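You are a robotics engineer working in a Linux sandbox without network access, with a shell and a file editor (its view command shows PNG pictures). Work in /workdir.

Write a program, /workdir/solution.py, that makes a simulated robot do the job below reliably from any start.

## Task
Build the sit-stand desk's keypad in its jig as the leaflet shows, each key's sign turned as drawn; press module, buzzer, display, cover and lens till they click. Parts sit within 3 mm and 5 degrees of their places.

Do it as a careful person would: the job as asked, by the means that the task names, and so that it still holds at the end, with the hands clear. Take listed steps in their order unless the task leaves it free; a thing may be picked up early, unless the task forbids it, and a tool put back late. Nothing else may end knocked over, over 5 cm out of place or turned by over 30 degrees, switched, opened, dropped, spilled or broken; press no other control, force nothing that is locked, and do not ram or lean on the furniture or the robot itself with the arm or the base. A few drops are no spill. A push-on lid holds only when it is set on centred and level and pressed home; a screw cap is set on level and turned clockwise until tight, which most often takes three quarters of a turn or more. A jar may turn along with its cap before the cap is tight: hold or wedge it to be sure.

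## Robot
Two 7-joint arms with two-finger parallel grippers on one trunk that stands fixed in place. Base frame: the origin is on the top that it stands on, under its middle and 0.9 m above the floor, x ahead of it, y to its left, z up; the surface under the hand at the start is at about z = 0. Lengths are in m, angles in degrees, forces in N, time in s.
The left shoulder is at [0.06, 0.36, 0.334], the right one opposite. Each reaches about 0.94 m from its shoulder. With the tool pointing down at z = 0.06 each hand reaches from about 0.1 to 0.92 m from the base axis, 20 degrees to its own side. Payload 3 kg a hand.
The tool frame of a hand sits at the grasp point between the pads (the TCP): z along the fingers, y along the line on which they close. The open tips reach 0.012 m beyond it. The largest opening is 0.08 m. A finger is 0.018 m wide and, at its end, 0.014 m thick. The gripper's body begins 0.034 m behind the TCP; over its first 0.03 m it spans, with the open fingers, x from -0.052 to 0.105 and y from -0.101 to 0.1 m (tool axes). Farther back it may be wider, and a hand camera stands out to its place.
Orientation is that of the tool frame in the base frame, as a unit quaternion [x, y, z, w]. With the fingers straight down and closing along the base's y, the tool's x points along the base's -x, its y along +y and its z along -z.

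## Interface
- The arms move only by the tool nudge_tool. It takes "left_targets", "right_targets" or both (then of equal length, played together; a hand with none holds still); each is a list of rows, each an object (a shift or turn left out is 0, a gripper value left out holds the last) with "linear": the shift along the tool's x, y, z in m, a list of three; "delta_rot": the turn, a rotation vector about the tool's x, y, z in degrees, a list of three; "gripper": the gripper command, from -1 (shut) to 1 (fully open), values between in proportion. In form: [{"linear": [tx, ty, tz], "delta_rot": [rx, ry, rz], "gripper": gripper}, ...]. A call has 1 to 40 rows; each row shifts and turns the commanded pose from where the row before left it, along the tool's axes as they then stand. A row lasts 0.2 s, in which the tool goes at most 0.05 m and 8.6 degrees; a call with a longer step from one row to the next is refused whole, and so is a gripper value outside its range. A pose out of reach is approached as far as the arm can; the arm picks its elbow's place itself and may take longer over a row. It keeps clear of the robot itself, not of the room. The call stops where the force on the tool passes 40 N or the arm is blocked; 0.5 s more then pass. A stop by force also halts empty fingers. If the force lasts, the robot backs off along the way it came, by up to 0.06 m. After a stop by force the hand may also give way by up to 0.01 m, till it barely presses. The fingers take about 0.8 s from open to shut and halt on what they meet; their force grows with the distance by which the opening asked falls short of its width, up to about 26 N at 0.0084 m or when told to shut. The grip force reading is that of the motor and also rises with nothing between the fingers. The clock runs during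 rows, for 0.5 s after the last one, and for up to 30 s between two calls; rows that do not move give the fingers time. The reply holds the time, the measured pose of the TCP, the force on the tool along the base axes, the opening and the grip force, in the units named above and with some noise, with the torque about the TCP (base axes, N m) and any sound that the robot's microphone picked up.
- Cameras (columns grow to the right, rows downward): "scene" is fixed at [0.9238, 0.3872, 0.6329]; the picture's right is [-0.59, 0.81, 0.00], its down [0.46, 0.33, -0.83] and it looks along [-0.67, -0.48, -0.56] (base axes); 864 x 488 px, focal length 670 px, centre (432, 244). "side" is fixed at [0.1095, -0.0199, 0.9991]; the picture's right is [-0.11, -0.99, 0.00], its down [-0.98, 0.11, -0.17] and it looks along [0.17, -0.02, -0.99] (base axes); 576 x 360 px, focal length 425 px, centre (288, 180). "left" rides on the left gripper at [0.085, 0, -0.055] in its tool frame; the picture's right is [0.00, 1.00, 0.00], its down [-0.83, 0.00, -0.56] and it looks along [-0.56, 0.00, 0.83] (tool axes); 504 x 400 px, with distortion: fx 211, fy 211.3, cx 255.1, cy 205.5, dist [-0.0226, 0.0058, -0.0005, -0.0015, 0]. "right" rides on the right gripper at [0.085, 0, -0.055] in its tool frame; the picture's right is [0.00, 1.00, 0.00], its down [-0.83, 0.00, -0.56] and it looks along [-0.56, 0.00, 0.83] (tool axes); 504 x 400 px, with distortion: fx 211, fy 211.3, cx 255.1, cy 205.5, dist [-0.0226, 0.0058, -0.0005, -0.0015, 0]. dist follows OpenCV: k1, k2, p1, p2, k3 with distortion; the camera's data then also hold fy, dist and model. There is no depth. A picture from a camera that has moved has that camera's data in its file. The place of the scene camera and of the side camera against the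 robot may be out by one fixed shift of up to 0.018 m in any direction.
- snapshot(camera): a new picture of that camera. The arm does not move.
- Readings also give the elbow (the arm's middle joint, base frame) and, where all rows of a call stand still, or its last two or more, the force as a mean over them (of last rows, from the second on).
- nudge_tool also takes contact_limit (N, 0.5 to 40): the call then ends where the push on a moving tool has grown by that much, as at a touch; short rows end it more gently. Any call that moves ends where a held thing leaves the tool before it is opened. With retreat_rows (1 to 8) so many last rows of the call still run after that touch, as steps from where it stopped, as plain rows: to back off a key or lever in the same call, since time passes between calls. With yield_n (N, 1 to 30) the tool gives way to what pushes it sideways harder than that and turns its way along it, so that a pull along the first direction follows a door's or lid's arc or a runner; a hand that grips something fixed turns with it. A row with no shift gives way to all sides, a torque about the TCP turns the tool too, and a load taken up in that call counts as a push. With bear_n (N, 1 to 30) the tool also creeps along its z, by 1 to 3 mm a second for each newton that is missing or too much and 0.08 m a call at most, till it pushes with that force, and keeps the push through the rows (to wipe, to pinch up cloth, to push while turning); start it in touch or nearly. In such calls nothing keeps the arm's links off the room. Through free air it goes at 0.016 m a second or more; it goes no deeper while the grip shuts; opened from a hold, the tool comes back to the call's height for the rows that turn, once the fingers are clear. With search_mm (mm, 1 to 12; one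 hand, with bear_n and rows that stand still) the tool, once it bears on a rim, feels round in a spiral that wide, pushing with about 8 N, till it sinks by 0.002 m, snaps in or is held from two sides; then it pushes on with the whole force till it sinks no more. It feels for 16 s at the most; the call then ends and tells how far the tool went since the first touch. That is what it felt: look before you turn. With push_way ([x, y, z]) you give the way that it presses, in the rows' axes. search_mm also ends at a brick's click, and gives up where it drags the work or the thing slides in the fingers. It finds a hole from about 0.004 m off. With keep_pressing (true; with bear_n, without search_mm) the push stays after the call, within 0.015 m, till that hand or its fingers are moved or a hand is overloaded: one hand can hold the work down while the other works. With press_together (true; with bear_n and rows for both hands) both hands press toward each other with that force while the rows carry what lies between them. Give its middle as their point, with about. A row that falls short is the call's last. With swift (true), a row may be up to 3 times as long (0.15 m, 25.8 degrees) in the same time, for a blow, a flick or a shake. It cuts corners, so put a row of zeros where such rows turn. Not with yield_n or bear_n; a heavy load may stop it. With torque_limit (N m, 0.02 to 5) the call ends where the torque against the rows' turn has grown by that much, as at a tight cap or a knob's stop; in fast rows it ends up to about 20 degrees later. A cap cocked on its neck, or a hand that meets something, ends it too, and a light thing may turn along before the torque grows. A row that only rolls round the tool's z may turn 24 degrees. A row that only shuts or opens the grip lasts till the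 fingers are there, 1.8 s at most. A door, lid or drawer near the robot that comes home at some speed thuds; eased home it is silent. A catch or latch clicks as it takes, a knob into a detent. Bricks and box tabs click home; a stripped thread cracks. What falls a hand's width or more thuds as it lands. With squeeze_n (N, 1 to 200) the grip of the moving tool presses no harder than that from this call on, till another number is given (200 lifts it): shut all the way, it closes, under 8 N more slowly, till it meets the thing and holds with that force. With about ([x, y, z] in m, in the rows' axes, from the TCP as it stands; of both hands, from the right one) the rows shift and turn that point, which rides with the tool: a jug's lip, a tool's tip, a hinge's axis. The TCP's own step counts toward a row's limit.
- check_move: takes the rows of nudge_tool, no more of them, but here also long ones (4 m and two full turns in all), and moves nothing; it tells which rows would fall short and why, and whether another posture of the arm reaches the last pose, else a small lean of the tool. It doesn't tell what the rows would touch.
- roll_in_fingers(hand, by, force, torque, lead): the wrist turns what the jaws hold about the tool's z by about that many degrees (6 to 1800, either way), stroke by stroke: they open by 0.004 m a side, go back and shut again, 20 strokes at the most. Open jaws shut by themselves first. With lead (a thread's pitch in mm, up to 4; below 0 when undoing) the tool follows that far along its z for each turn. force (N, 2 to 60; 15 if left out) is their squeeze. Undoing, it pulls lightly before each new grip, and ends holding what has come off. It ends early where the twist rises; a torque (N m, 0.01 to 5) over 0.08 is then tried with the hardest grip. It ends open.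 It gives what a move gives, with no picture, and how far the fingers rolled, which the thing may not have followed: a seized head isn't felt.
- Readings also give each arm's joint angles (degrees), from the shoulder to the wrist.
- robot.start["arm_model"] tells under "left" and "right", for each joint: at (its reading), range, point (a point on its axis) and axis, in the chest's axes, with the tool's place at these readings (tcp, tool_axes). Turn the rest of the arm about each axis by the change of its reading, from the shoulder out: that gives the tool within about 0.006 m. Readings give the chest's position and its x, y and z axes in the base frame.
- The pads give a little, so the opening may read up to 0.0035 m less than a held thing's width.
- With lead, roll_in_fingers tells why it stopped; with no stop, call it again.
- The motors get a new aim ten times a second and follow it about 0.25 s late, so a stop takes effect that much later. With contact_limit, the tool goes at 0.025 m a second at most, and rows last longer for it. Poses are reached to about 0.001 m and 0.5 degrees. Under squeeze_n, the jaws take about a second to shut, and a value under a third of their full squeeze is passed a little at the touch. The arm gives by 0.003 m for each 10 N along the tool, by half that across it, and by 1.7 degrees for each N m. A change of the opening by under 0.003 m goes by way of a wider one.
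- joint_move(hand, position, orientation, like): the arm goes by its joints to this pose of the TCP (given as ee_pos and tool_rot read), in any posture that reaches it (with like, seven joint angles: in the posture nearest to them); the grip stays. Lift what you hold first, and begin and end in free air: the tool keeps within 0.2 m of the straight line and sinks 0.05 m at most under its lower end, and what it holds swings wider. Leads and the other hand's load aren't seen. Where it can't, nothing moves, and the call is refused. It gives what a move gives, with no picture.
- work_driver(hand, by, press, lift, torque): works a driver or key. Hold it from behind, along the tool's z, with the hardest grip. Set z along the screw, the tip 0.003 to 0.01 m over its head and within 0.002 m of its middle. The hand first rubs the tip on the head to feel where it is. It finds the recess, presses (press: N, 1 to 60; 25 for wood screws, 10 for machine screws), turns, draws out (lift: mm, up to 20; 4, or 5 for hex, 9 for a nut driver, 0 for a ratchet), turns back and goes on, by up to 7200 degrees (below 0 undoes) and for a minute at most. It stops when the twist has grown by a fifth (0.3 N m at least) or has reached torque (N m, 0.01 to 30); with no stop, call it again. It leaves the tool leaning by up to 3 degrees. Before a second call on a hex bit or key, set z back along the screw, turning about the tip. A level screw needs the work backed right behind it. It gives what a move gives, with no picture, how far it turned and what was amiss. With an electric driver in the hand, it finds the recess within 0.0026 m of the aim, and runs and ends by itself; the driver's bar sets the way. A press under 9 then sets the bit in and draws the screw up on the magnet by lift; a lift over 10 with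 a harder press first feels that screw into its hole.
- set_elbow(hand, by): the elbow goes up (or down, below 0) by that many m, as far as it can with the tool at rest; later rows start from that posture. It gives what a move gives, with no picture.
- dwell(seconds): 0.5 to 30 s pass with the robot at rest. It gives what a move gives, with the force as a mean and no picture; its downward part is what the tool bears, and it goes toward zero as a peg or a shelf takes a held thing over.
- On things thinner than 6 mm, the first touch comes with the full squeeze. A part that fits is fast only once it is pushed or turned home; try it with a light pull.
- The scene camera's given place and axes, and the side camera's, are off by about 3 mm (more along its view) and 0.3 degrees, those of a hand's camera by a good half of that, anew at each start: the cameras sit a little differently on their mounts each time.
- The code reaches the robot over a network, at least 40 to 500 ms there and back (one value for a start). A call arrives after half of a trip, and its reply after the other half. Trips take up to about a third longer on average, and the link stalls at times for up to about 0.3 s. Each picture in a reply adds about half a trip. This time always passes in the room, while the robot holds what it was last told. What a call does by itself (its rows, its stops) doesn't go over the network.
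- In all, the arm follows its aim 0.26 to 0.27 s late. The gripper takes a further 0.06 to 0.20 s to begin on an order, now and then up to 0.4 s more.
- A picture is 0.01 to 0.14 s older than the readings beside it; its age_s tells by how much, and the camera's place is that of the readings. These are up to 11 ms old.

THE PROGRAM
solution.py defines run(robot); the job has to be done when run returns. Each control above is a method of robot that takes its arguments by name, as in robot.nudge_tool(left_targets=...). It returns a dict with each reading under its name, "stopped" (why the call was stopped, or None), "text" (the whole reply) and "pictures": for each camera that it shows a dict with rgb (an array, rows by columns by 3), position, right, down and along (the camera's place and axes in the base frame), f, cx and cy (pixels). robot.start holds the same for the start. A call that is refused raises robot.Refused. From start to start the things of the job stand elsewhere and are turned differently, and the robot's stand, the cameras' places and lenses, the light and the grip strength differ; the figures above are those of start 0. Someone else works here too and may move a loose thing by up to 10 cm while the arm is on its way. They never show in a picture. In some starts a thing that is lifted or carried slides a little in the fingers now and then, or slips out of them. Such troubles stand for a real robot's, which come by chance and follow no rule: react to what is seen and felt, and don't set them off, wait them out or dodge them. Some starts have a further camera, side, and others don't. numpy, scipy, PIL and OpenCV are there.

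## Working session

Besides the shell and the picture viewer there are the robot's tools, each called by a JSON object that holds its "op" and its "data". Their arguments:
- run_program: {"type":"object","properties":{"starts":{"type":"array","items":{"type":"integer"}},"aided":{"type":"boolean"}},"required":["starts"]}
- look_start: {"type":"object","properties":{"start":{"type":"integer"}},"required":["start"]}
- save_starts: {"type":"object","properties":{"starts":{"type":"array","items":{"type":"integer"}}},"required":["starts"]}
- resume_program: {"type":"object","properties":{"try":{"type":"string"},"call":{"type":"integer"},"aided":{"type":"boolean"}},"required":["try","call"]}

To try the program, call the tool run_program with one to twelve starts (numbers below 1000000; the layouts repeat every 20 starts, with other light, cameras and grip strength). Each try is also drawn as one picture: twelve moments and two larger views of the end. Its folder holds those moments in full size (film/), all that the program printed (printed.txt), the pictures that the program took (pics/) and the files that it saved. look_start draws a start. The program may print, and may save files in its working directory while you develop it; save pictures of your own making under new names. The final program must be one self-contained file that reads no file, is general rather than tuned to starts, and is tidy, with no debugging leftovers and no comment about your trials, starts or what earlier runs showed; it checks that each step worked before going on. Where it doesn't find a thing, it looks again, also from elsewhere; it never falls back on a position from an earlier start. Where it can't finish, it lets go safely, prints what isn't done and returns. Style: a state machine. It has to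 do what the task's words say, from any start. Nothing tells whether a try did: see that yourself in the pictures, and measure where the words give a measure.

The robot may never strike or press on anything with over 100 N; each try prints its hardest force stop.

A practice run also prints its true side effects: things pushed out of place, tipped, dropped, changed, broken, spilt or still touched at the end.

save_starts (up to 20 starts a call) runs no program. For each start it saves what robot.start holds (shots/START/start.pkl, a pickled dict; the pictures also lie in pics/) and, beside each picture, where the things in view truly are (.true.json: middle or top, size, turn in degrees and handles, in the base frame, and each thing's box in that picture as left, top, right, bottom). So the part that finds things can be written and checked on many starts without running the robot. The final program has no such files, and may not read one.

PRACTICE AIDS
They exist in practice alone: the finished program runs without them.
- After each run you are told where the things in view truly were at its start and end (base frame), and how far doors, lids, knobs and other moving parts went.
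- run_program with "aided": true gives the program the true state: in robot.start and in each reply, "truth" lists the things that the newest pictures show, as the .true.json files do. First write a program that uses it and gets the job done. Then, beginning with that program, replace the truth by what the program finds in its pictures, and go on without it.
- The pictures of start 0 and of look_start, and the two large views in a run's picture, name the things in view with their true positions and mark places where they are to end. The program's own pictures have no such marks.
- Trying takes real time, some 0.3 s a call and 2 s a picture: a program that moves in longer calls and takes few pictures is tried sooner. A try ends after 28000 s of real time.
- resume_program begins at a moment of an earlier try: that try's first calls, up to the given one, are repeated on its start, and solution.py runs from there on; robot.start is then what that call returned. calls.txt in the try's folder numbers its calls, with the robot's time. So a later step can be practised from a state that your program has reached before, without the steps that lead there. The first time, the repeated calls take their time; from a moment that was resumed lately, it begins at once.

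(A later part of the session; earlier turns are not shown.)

{"op": "run_program", "data": {"starts": [0], "aided": true}}

```text
start 0: the program ran to its end; ended at 138 s after 86 calls; force stops 1, the hardest at 40 N; side effects: none; picture: runs/003_start0/film.png
truly, at the start (base frame, m): circuit board middle [0.43, 0.085, 0.019], turned -90.0 degrees; key dome middle [0.428, -0.05, 0.013], turned -112.0 degrees; key dome middle [0.367, 0.257, 0.013], turned 53.0 degrees; key dome middle [0.262, 0.181, 0.013], turned 91.0 degrees; key dome middle [0.305, 0.059, 0.013], turned -161.0 degrees; key frame middle [0.214, 0.258, 0.013], turned -15.0 degrees; arrow keycap middle [0.327, -0.077, 0.016], turned -171.0 degrees; arrow keycap middle [0.2, -0.346, 0.016], turned -29.0 degrees; sit keycap middle [0.341, -0.143, 0.016], turned 82.0 degrees; stand keycap middle [0.358, -0.005, 0.016], turned 141.0 degrees; radio module middle [0.336, 0.106, 0.013], turned -151.0 degrees; buzzer middle [0.368, 0.151, 0.013], turned -95.0 degrees; height display middle [0.284, 0.107, 0.013], turned -11.0 degrees; keypad cover middle [0.453, -0.18, 0.015], turned 87.0 degrees; display lens middle [0.34, -0.312, 0.019], turned -90.0 degrees; spray bottle trigger middle [0.689, 0.221, 0.225], turned to -0.0 degrees (shut 0.0, open 20.0)
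truly, at the end (base frame, m): circuit board middle [0.43, 0.085, 0.019], turned -90.0 degrees; key dome middle [0.428, -0.05, 0.013], turned -112.0 degrees; key dome middle [0.367, 0.257, 0.013], turned 53.0 degrees; key dome middle [0.262, 0.181, 0.013], turned 91.0 degrees; key dome middle [0.305, 0.059, 0.013], turned -161.0 degrees; key frame middle [0.214, 0.258, 0.013], turned -15.0 degrees; arrow keycap middle [0.327, -0.077, 0.016], turned -171.0 degrees; arrow keycap middle [0.2, -0.346, 0.016], turned -29.0 degrees; sit keycap middle [0.341, -0.143, 0.016], turned 82.0 degrees; stand keycap middle [0.358, -0.005, 0.016], turned 141.0 degrees; radio module middle [0.336, 0.106, 0.013], turned -151.0 degrees; buzzer middle [0.368, 0.151, 0.013], turned -95.0 degrees; height display middle [0.284, 0.107, 0.013], turned -11.0 degrees; keypad cover middle [0.453, -0.18, 0.015], turned 87.0 degrees; display lens middle [0.34, -0.312, 0.019], turned -90.0 degrees; blue assembly board middle [0.335, -0.05, 0.008], turned -90.0 degrees
truly, parts that move: spray bottle trigger turns from 0 (shut) to 20 (open) degrees: -0 at the start, -0 to -0 on the way, -0 at the end
0.0799
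right to [0.354 0.107 0.045] err mm [-0.6  0.3 -0.6] [0.   0.   0.11] None 67.1 [0.3, -0.3, -0.1] 0.0799
right to [0.2823 0.1023 0.045 ] err mm [0.1 1.  0.1] [-0.13  0.19  0.21] None 70.5 [-0.3, 0.1, 0.4] 0.0799
right to [0.2797 0.1095 0.045 ] err mm [ 0.   0.7 -0.6] [0.03 0.11 0.09] None 74.7 [-0.2, 0.8, -0.1] 0.0799
right to [ 0.405 -0.11   0.045] err mm [ 0.2  2.3 -0.8] [-0.11  0.23  0.34] None 77.7 [-1.1, 0.3, 0.0] 0.0799
right to [ 0.3333 -0.1147  0.045 ] err mm [-0.6  1.2 -0.3] [ 0.04 -0.25  0.05] None 81.1 [0.5, -0.5, 0.1] 0.0799
right to [ 0.3307 -0.1075  0.045 ] err mm [ 0.3  1.1 -1.6] [-0.09 -0.33  0.45] None 85.3 [0.6, -0.4, -1.0] 0.0799
right to [ 0.428 -0.005  0.045] err mm [0.6 1.1 0.3] [-0.23  0.    0.23] None 87.7 [-0.2, -0.2, -0.1] 0.0799
right to [ 0.3563 -0.0097  0.045 ] err mm [-0.8 -0.2 -0.7] [-0.09 -0.07  0.05] None 91.1 [0.4, -0.1, 0.0] 0.0799
right to [ 0.3537 -0.0025  0.045 ] err mm [-0.4  0.9 -0.8] [0.14 0.08 0.45] None 95.3 [-0.5, 0.1, 0.2] 0.0799
right to [ 0.41  -0.312  0.045] err mm [ 2.   1.5 -2.8] [-0.11  0.23  0.23] None 98.5 [-0.2, -0.5, 0.2] 0.0799
right to [ 0.3383 -0.3167  0.045 ] err mm [1.4 1.5 0.2] [ 0.13 -0.19  0.3 ] None 101.9 [0.7, -0.3, 0.5] 0.0799
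right to [ 0.3357 -0.3095  0.045 ] err mm [ 1.   1.4 -0.8] [-0.03 -0.11  0.34] None 106.1 [0.7, 0.1, -0.8] 0.0799
right to [0.284 0.258 0.045] err mm [-2.4  2.9 -1.2] [0.   0.11 0.23] None 110.7 [0.3, 0.2, 0.3] 0.0799
right to [0.2123 0.2533 0.045 ] err mm [24.1  2.9 -0.4] [  0.23  -0.12 -25.59] None 113.4 [1.4, -0.7, 0.1] 0.0799
right to [0.2097 0.2605 0.045 ] err mm [26.1 -1.1  0.3] [ 0.14  0.08 25.64] None 116.0 [1.1, -1.1, -0.2] 0.0799
right to [ 0.51  -0.24   0.045] err mm [ 37.9 293.5   1.9] [ 0.11  1.15 15.17] stopped in row 12 (right hand): the force on the tool passed its limit at 40 N (the readings are from after the stop); the commanded pose is now the measured one 119.5 [-6.5, -1.5, 7.6] 0.0793
right to [ 0.4383 -0.2447  0.045 ] err mm [ 0.9 -0.4 -2.1] [ 0.16 -0.03  0.3 ] None 122.7 [-0.2, 0.9, 0.7] 0.0757
right to [ 0.4357 -0.2375  0.045 ] err mm [ 2.  -0.5 -1.9] [ 0.22 -0.06  0.45] None 127.0 [-0.1, 0.6, -0.5] 0.0757
right to [ 0.51  -0.13   0.045] err mm [ 2.7  0.2 -1.2] [ 0.11 -0.23  0.46] None 129.4 [0.2, -0.7, 0.3] 0.0757
right to [ 0.4383 -0.1347  0.045 ] err mm [ 0.9  0.3 -1.6] [ 0.13 -0.19  0.21] None 132.8 [0.3, 0.0, 0.3] 0.0757
right to [ 0.4357 -0.1275  0.045 ] err mm [ 0.9 -0.1 -2.4] [0.14 0.08 0.09] None 137.0 [-0.5, -0.8, -0.1] 0.0757
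```

```bash
cd /workdir; head -24 runs/003_start0/printed.txt | cut -c1-110; cat > dev/mont.py <<'EOF'
import pickle,cv2,numpy as np,sys
def mont(ims,cols,out,scale=1.0):
    ims=list(ims)
    h=max(i.shape[0] for i in ims); w=max(i.shape[1] for i in ims)
    ims=[cv2.copyMakeBorder(i,0,h-i.shape[0],0,w-i.shape[1],cv2.BORDER_CONSTANT) for i in ims]
    while len(ims)%cols: ims.append(ims[0]*0)
    m=np.vstack([np.hstack(ims[i:i+cols]) for i in range(0,len(ims),cols)])
    if scale!=1: m=cv2.resize(m,None,fx=scale,fy=scale,interpolation=cv2.INTER_CUBIC if scale>1 else cv2.INTER_AREA)
    cv2.imwrite(out,m)
def lab(im,t):
    im=np.ascontiguousarray(im); cv2.putText(im,str(t),(3,14),0,0.5,(0,255,255),1); return im
if __name__=='__main__':
    sh=pickle.load(open(sys.argv[1],'rb')); a,b,c=map(int,sys.argv[2:5])
    mont([lab(s['pic']['rgb'][:330,:,::-1].copy(),f"{i+a} {s['tag']}") for i,s in enumerate(sh[a:b])],c,'v/a.png',float(sys.argv[5]) if len(sys.argv)>5 else 1)
EOF
python3 dev/mont.py runs/003_start0/shots.pkl 0 16 4
```

```text
left to [0.35 0.5  0.3 ] err mm [1.  1.9 0.2] [-0.23 -0.11 -0.11] None 1.9 [0.0, -0.3, -0.5] 0.0802
right to [ 0.4   -0.134  0.34 ] err mm [ 0.8  0.9 -0.4] [ 0.   -0.11  0.  ] None 4.3 [-0.4, -0.3, 0.3] 0.0799
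right to [ 0.3397 -0.3     0.1669] err mm [0.2 0.5 2.3] [ 0.19 -0.17 -0.18] None 6.9 [0.8, 0.7, -0.4] 0.0799
right to [ 0.3397 -0.1     0.1669] err mm [-0.9 -0.6  0.3] [ 0.19 -0.17 -0.18] None 9.5 [0.1, 0.0, -0.1] 0.079
right to [0.3397 0.1    0.1669] err mm [ 1.   0.6 -0.5] [ 0.19 -0.06 -0.18] None 12.1 [1.1, -0.1, 0.5] 0.0799
right to [0.3397 0.25   0.1669] err mm [-1.1 -2.4 -0.2] [-0.11 -0.06  0.03] None 14.5 [0.4, 0.0, 0.6] 0.0799
right to [0.305 0.05  0.055] err mm [1.2 0.1 0. ] [ 0.11  0.11 -0.11] None 17.2 [0.7, 0.1, 0.0] 0.0799
right to [ 0.305 -0.025  0.055] err mm [ 1.3  0.7 -0.7] [ 0.    0.11 -0.11] None 19.3 [0.1, 0.1, -0.3] 0.0799
right to [ 0.305 -0.1    0.055] err mm [ 0.   1.1 -1.4] [ 0.11  0.11 -0.11] None 21.3 [0.4, -0.3, 0.3] 0.0799
right to [0.2425 0.0543 0.055 ] err mm [-1.1 -0.  -0.9] [ 0.    0.   -0.25] None 24.5 [-0.1, 0.5, 0.0] 0.0799
right to [ 0.24  -0.095  0.055] err mm [ 1.5  1.7 -0.2] [ 0.08 -0.08  0.16] None 26.9 [-0.7, 0.9, 0.4] 0.0799
right to [ 0.2435 -0.1035  0.055 ] err mm [-0.1  0.4 -0.4] [-0.11  0.04  0.08] None 31.9 [-0.2, -0.6, 0.0] 0.0
right to [0.2435 0.0365 0.055 ] err mm [-0.1  0.4 -0.3] [-0.11  0.04  0.23] None 34.3 [0.0, -0.4, -0.5] 0.0799
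right to [0.485 0.02  0.055] err mm [ 0.  -0.5  0. ] [ 0.11  0.23 -0.11] None 37.3 [0.0, 0.2, -0.2] 0.0799
right to [0.485 0.085 0.055] err mm [ 0.5  0.3 -1.4] [ 0.11  0.23 -0.11] None 39.3 [0.2, 0.4, -0.1] 0.0799
right to [0.485 0.15  0.055] err mm [ 0.6 -1.  -1.4] [ 0.11  0.   -0.11] None 41.4 [1.1, -0.2, -0.9] 0.0799
right to [0.4325 0.1443 0.055 ] err mm [0.2 0.6 0. ] [-0.1  -0.06 -0.25] None 44.6 [-0.4, 0.3, 0.5] 0.0799
right to [0.43  0.035 0.055] err mm [-0.4  1.7  1. ] [0.   0.16 0.  ] None 47.0 [0.4, 0.6, -0.4] 0.0799
right to [0.4335 0.0265 0.055 ] err mm [ 0.2  0.1 -0.3] [0.09 0.21 0.08] None 52.0 [-0.5, -0.3, -1.2] 0.0799
right to [0.4335 0.1365 0.055 ] err mm [-0.5  0.1  0.1] [0.09 0.21 0.08] None 54.2 [-0.7, 0.2, -0.7] 0.0799
right to [0.405 0.11  0.045] err mm [ 0.9  0.8 -0.1] [-0.11  0.23  0.  ] None 57.0 [-0.8, -0.3, -0.5] 0.0799
right to [0.3333 0.1053 0.045 ] err mm [-0.5  0.7 -0.3] [ 0.13 -0.19  0.05] None 60.5 [-0.5, -0.1, -0.6] 0.079
right to [0.3307 0.1125 0.045 ] err mm [ 0.3 -0.6 -0.1] [0.03 0.11 0.2 ] None 64.7 [-0.2, 0.3, 0.4] 0.0799
right to [0.354 0.107 0.045] err mm [-0.6  0.3 -0.6] [0.   0.   0.11] None 67.1 [0.3, -0.3, -0.1] 0.0799
```

View /workdir/v/a.png

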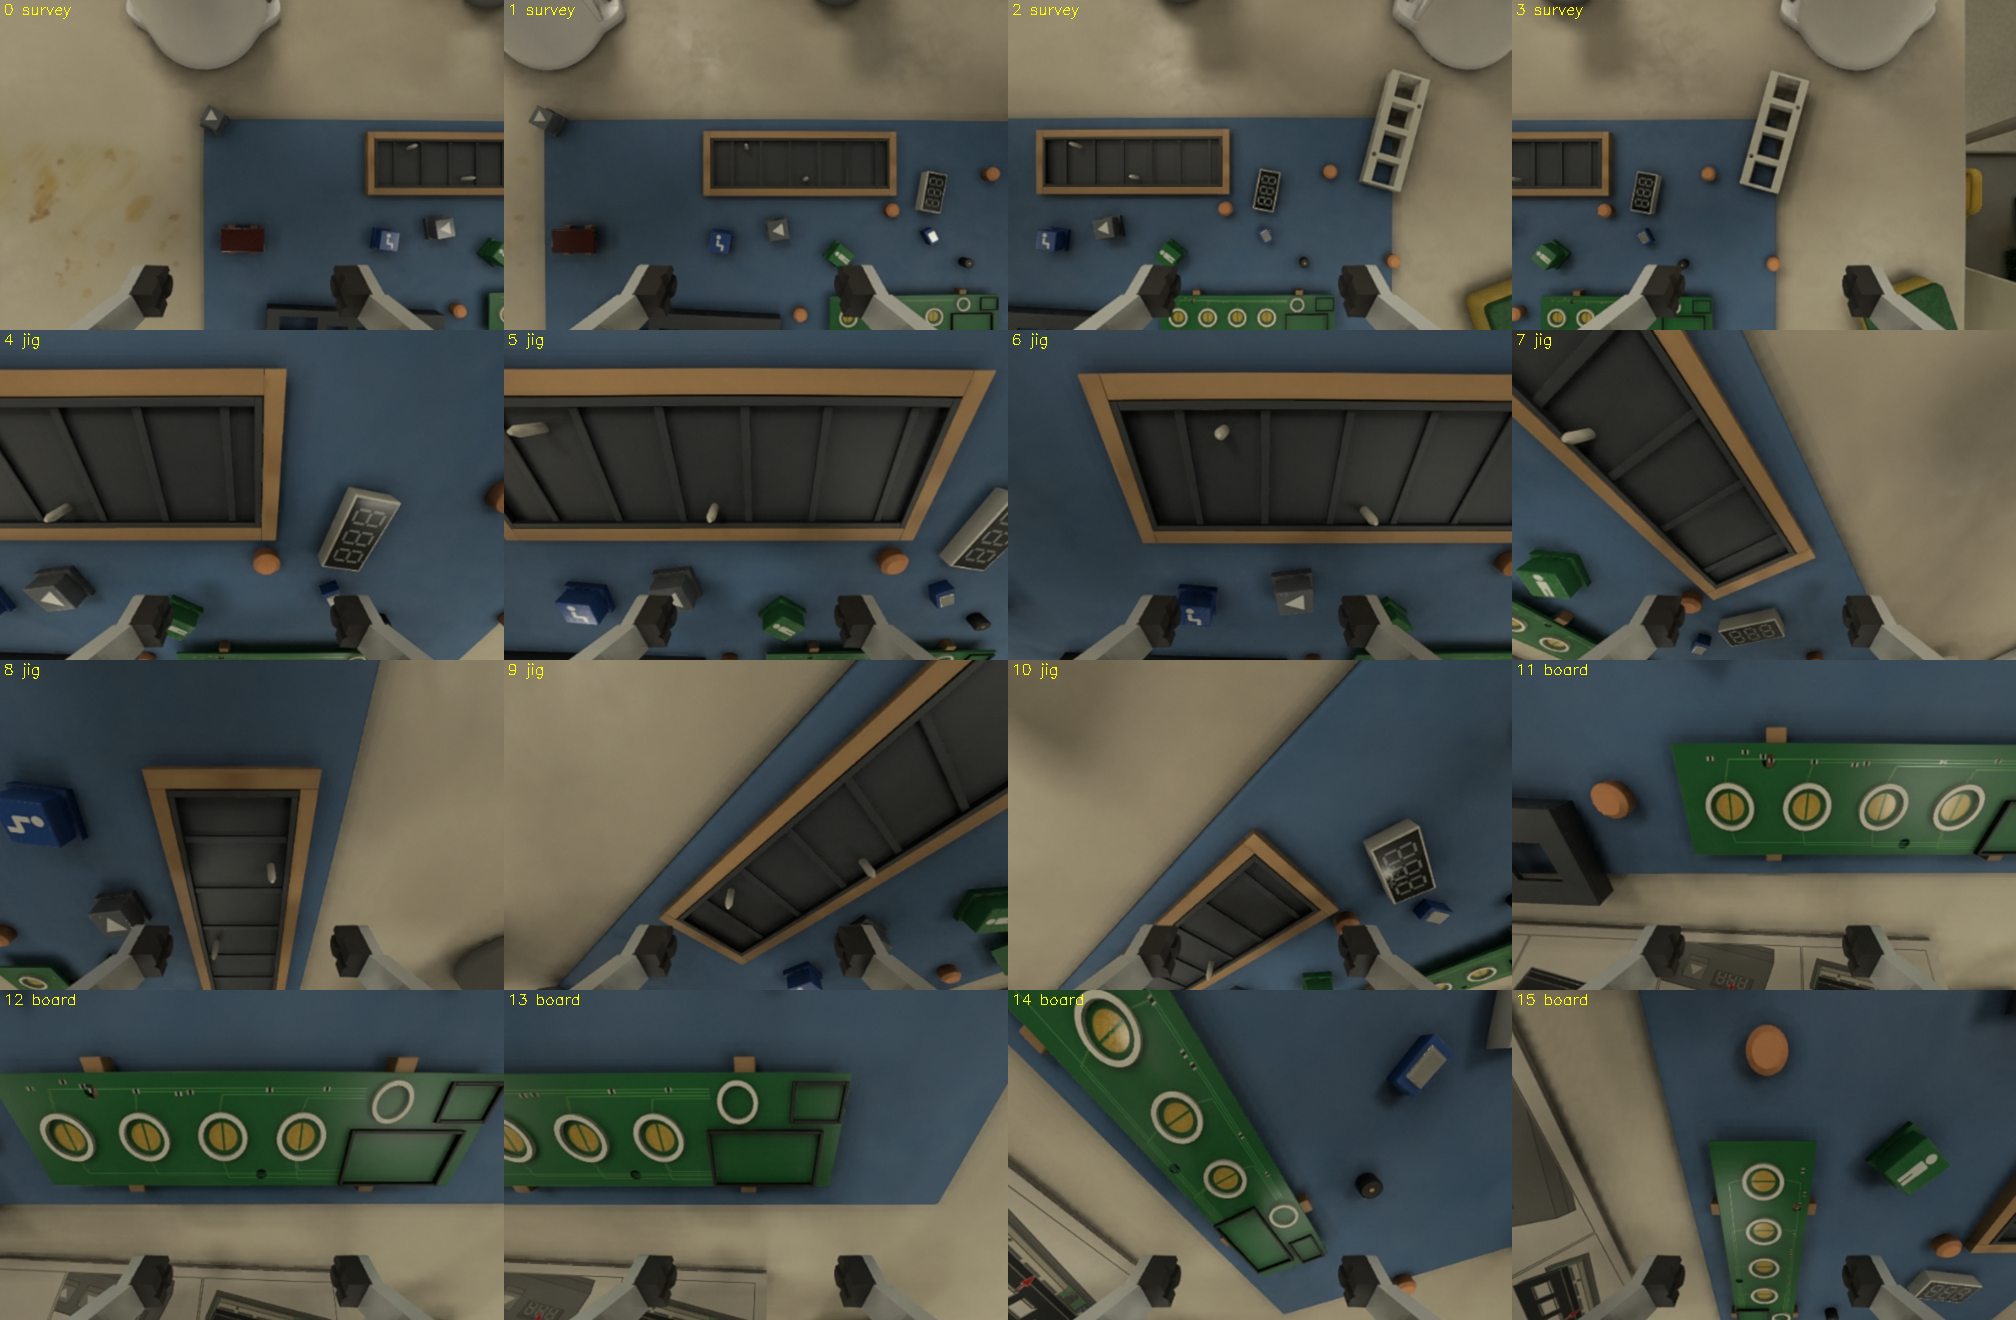

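```bash
cd /workdir; cat > dev/geo.py <<'EOF'
import numpy as np, cv2, pickle
def axes(p): return np.array([p['right'],p['down'],p['along']],float)
def project(p,X):
    c=(np.asarray(X,float)-p['position'])@axes(p).T
    x=c[...,0]/c[...,2]; y=c[...,1]/c[...,2]
    if 'dist' in p:
        k1,k2,p1,p2,k3=p['dist']; r2=x*x+y*y; g=1+r2*(k1+r2*(k2+r2*k3))
        x,y=x*g+2*p1*x*y+p2*(r2+2*x*x), y*g+p1*(r2+2*y*y)+2*p2*x*y
    return np.stack([p['f']*x+p['cx'],p.get('fy',p['f'])*y+p['cy']],-1)
def crop(p,X,half=45,z=5,gain=1.6):
    u,v=project(p,X)
    M=np.array([[z,0,half*z-z*u],[0,z,half*z-z*v]],float)
    return cv2.convertScaleAbs(cv2.warpAffine(p['rgb'][:,:,::-1].copy(),M,(int(2*half*z),int(2*half*z)),flags=cv2.INTER_CUBIC),alpha=gain)
EOF
python3 -c "
import sys; sys.path.insert(0,'dev')
from geo import *; from mont import *
sh=pickle.load(open('runs/003_start0/shots.pkl','rb'))
ims=[]
for idx,X,h in (((18,19,20),[0.336,0.106,0.013],35),((18,19,14),[0.368,0.151,0.013],25),((21,22,23),[0.284,0.107,0.013],70),((21,22,23),[0.305,0.059,0.013],35),((24,25,26),[0.341,-0.143,0.016],50),((24,25,26),[0.327,-0.077,0.016],50),((27,28,29),[0.358,-0.005,0.016],50),((30,31,32),[0.34,-0.312,0.019],80)):
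    for i in idx: ims.append(lab(crop(sh[i]['pic'],X,h,160/h),i))
mont(ims,6,'v/a.png')
mont([lab(sh[i]['pic']['rgb'][:330,:,::-1].copy(),i) for i in (33,34,35,37,38,39,40,41)],4,'v/b.png')
"
```

```text
(no output)
```

View /workdir/v/a.png

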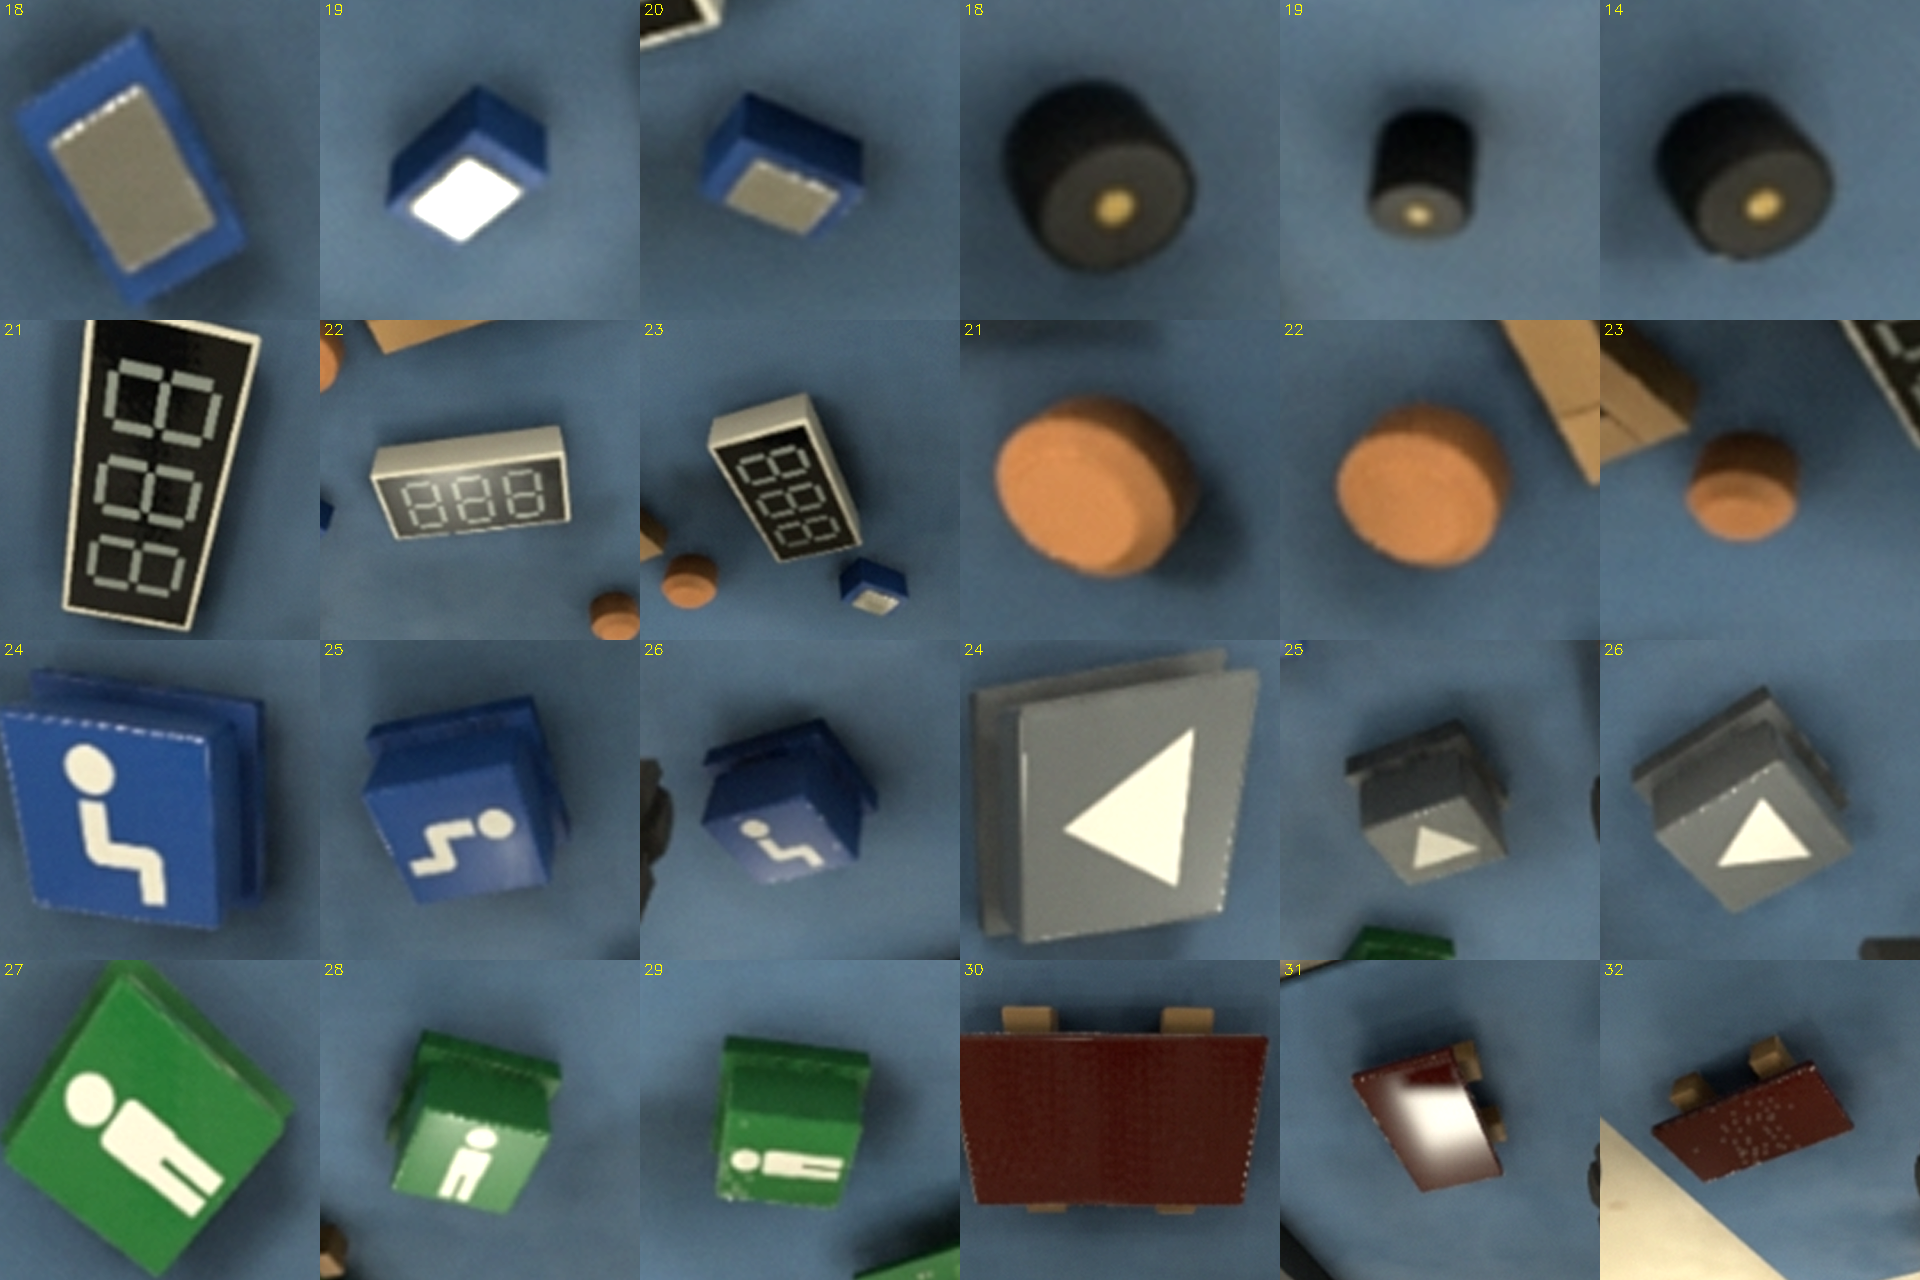

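View /workdir/v/b.png

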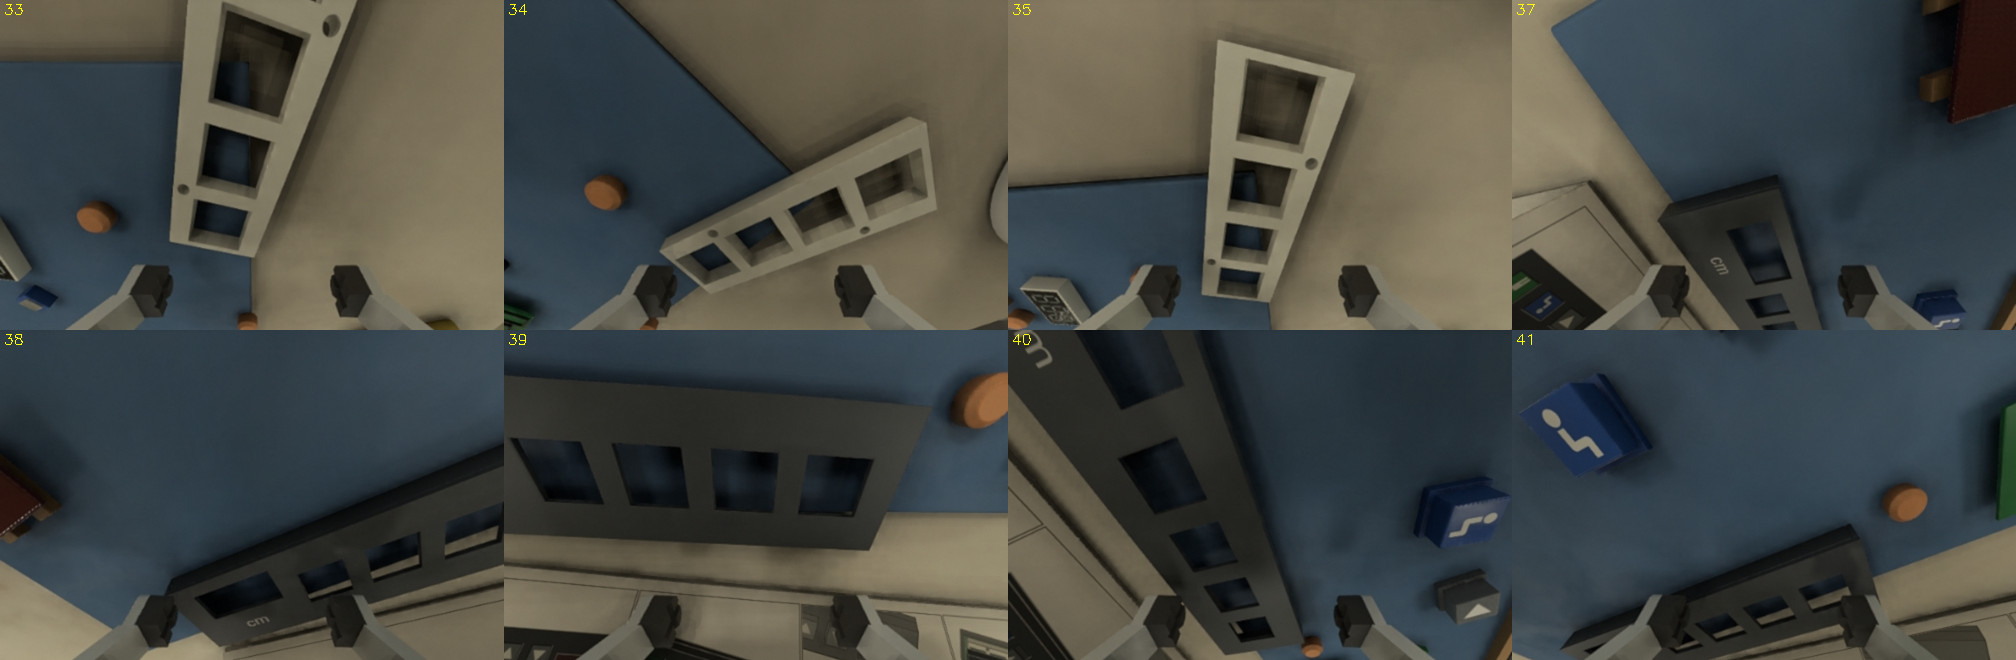

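```bash
cd /workdir; cat >> dev/geo.py <<'EOF'
def ortho(p,c,yaw,hx,hy,res=0.0002,gain=1.6,grid=0.01):
    a=np.radians(yaw); ex=np.array([np.cos(a),np.sin(a),0]); ey=np.array([-np.sin(a),np.cos(a),0])
    xs=np.arange(-hx,hx,res); ys=np.arange(hy,-hy,-res)
    X=np.asarray(c)+xs[None,:,None]*ex+ys[:,None,None]*ey
    uv=project(p,X).astype(np.float32)
    im=cv2.convertScaleAbs(cv2.remap(p['rgb'][:,:,::-1].copy(),uv[...,0],uv[...,1],cv2.INTER_CUBIC),alpha=gain)
    if grid:
        for i in range(-int(hx/grid),int(hx/grid)+1):
            for j in range(-int(hy/grid),int(hy/grid)+1):
                u=int(round((i*grid+hx)/res)); v=int(round((hy-j*grid)/res))
                cv2.drawMarker(im,(u,v),(0,0,255) if (i==0 or j==0) else (255,0,255),cv2.MARKER_CROSS,5,1)
    return im
EOF
python3 -c "
import sys; sys.path.insert(0,'dev')
from geo import *; from mont import *
sh=pickle.load(open('runs/003_start0/shots.pkl','rb'))
ims=[ortho(sh[i]['pic'],[0.43,0.085,0.018],-90,0.12,0.04,0.000125) for i in (12,)]
ims+=[ortho(sh[i]['pic'],[0.235,-0.025,0.014],-90,0.12,0.04,0.000125) for i in (5,)]
mont(ims,1,'v/a.png')
print([t for s in sh for t in s['truth'] if t['name'] not in ('key dome','arrow keycap')  and ('ass' in t['name'] or 'jig' in t['name'] or 'base' in t['name'] or 'leaf' in t['name'])][:3], set(t['name'] for s in sh for t in s['truth']))
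"
```

```text
[{'name': 'blue assembly board', 'centre': [0.335, -0.05, 0.008], 'size': [0.62, 0.28, 0.016], 'yaw': -90.0, 'tilt': 0, 'foot_top_z': [0.0, 0.016]}, {'name': 'blue assembly board', 'centre': [0.335, -0.05, 0.008], 'size': [0.62, 0.28, 0.016], 'yaw': -90.0, 'tilt': 0, 'foot_top_z': [0.0, 0.016]}, {'name': 'blue assembly board', 'centre': [0.335, -0.05, 0.008], 'size': [0.62, 0.28, 0.016], 'yaw': -90.0, 'tilt': 0, 'foot_top_z': [0.0, 0.016]}] {'blue assembly board', 'key frame', 'spray bottle', 'sponge', 'radio module', 'circuit board', 'buzzer', 'sit keycap', 'height display', 'keypad leaflet', 'display lens', 'key dome', 'stand keycap', 'keypad shell', 'arrow keycap', 'keypad cover'}
```

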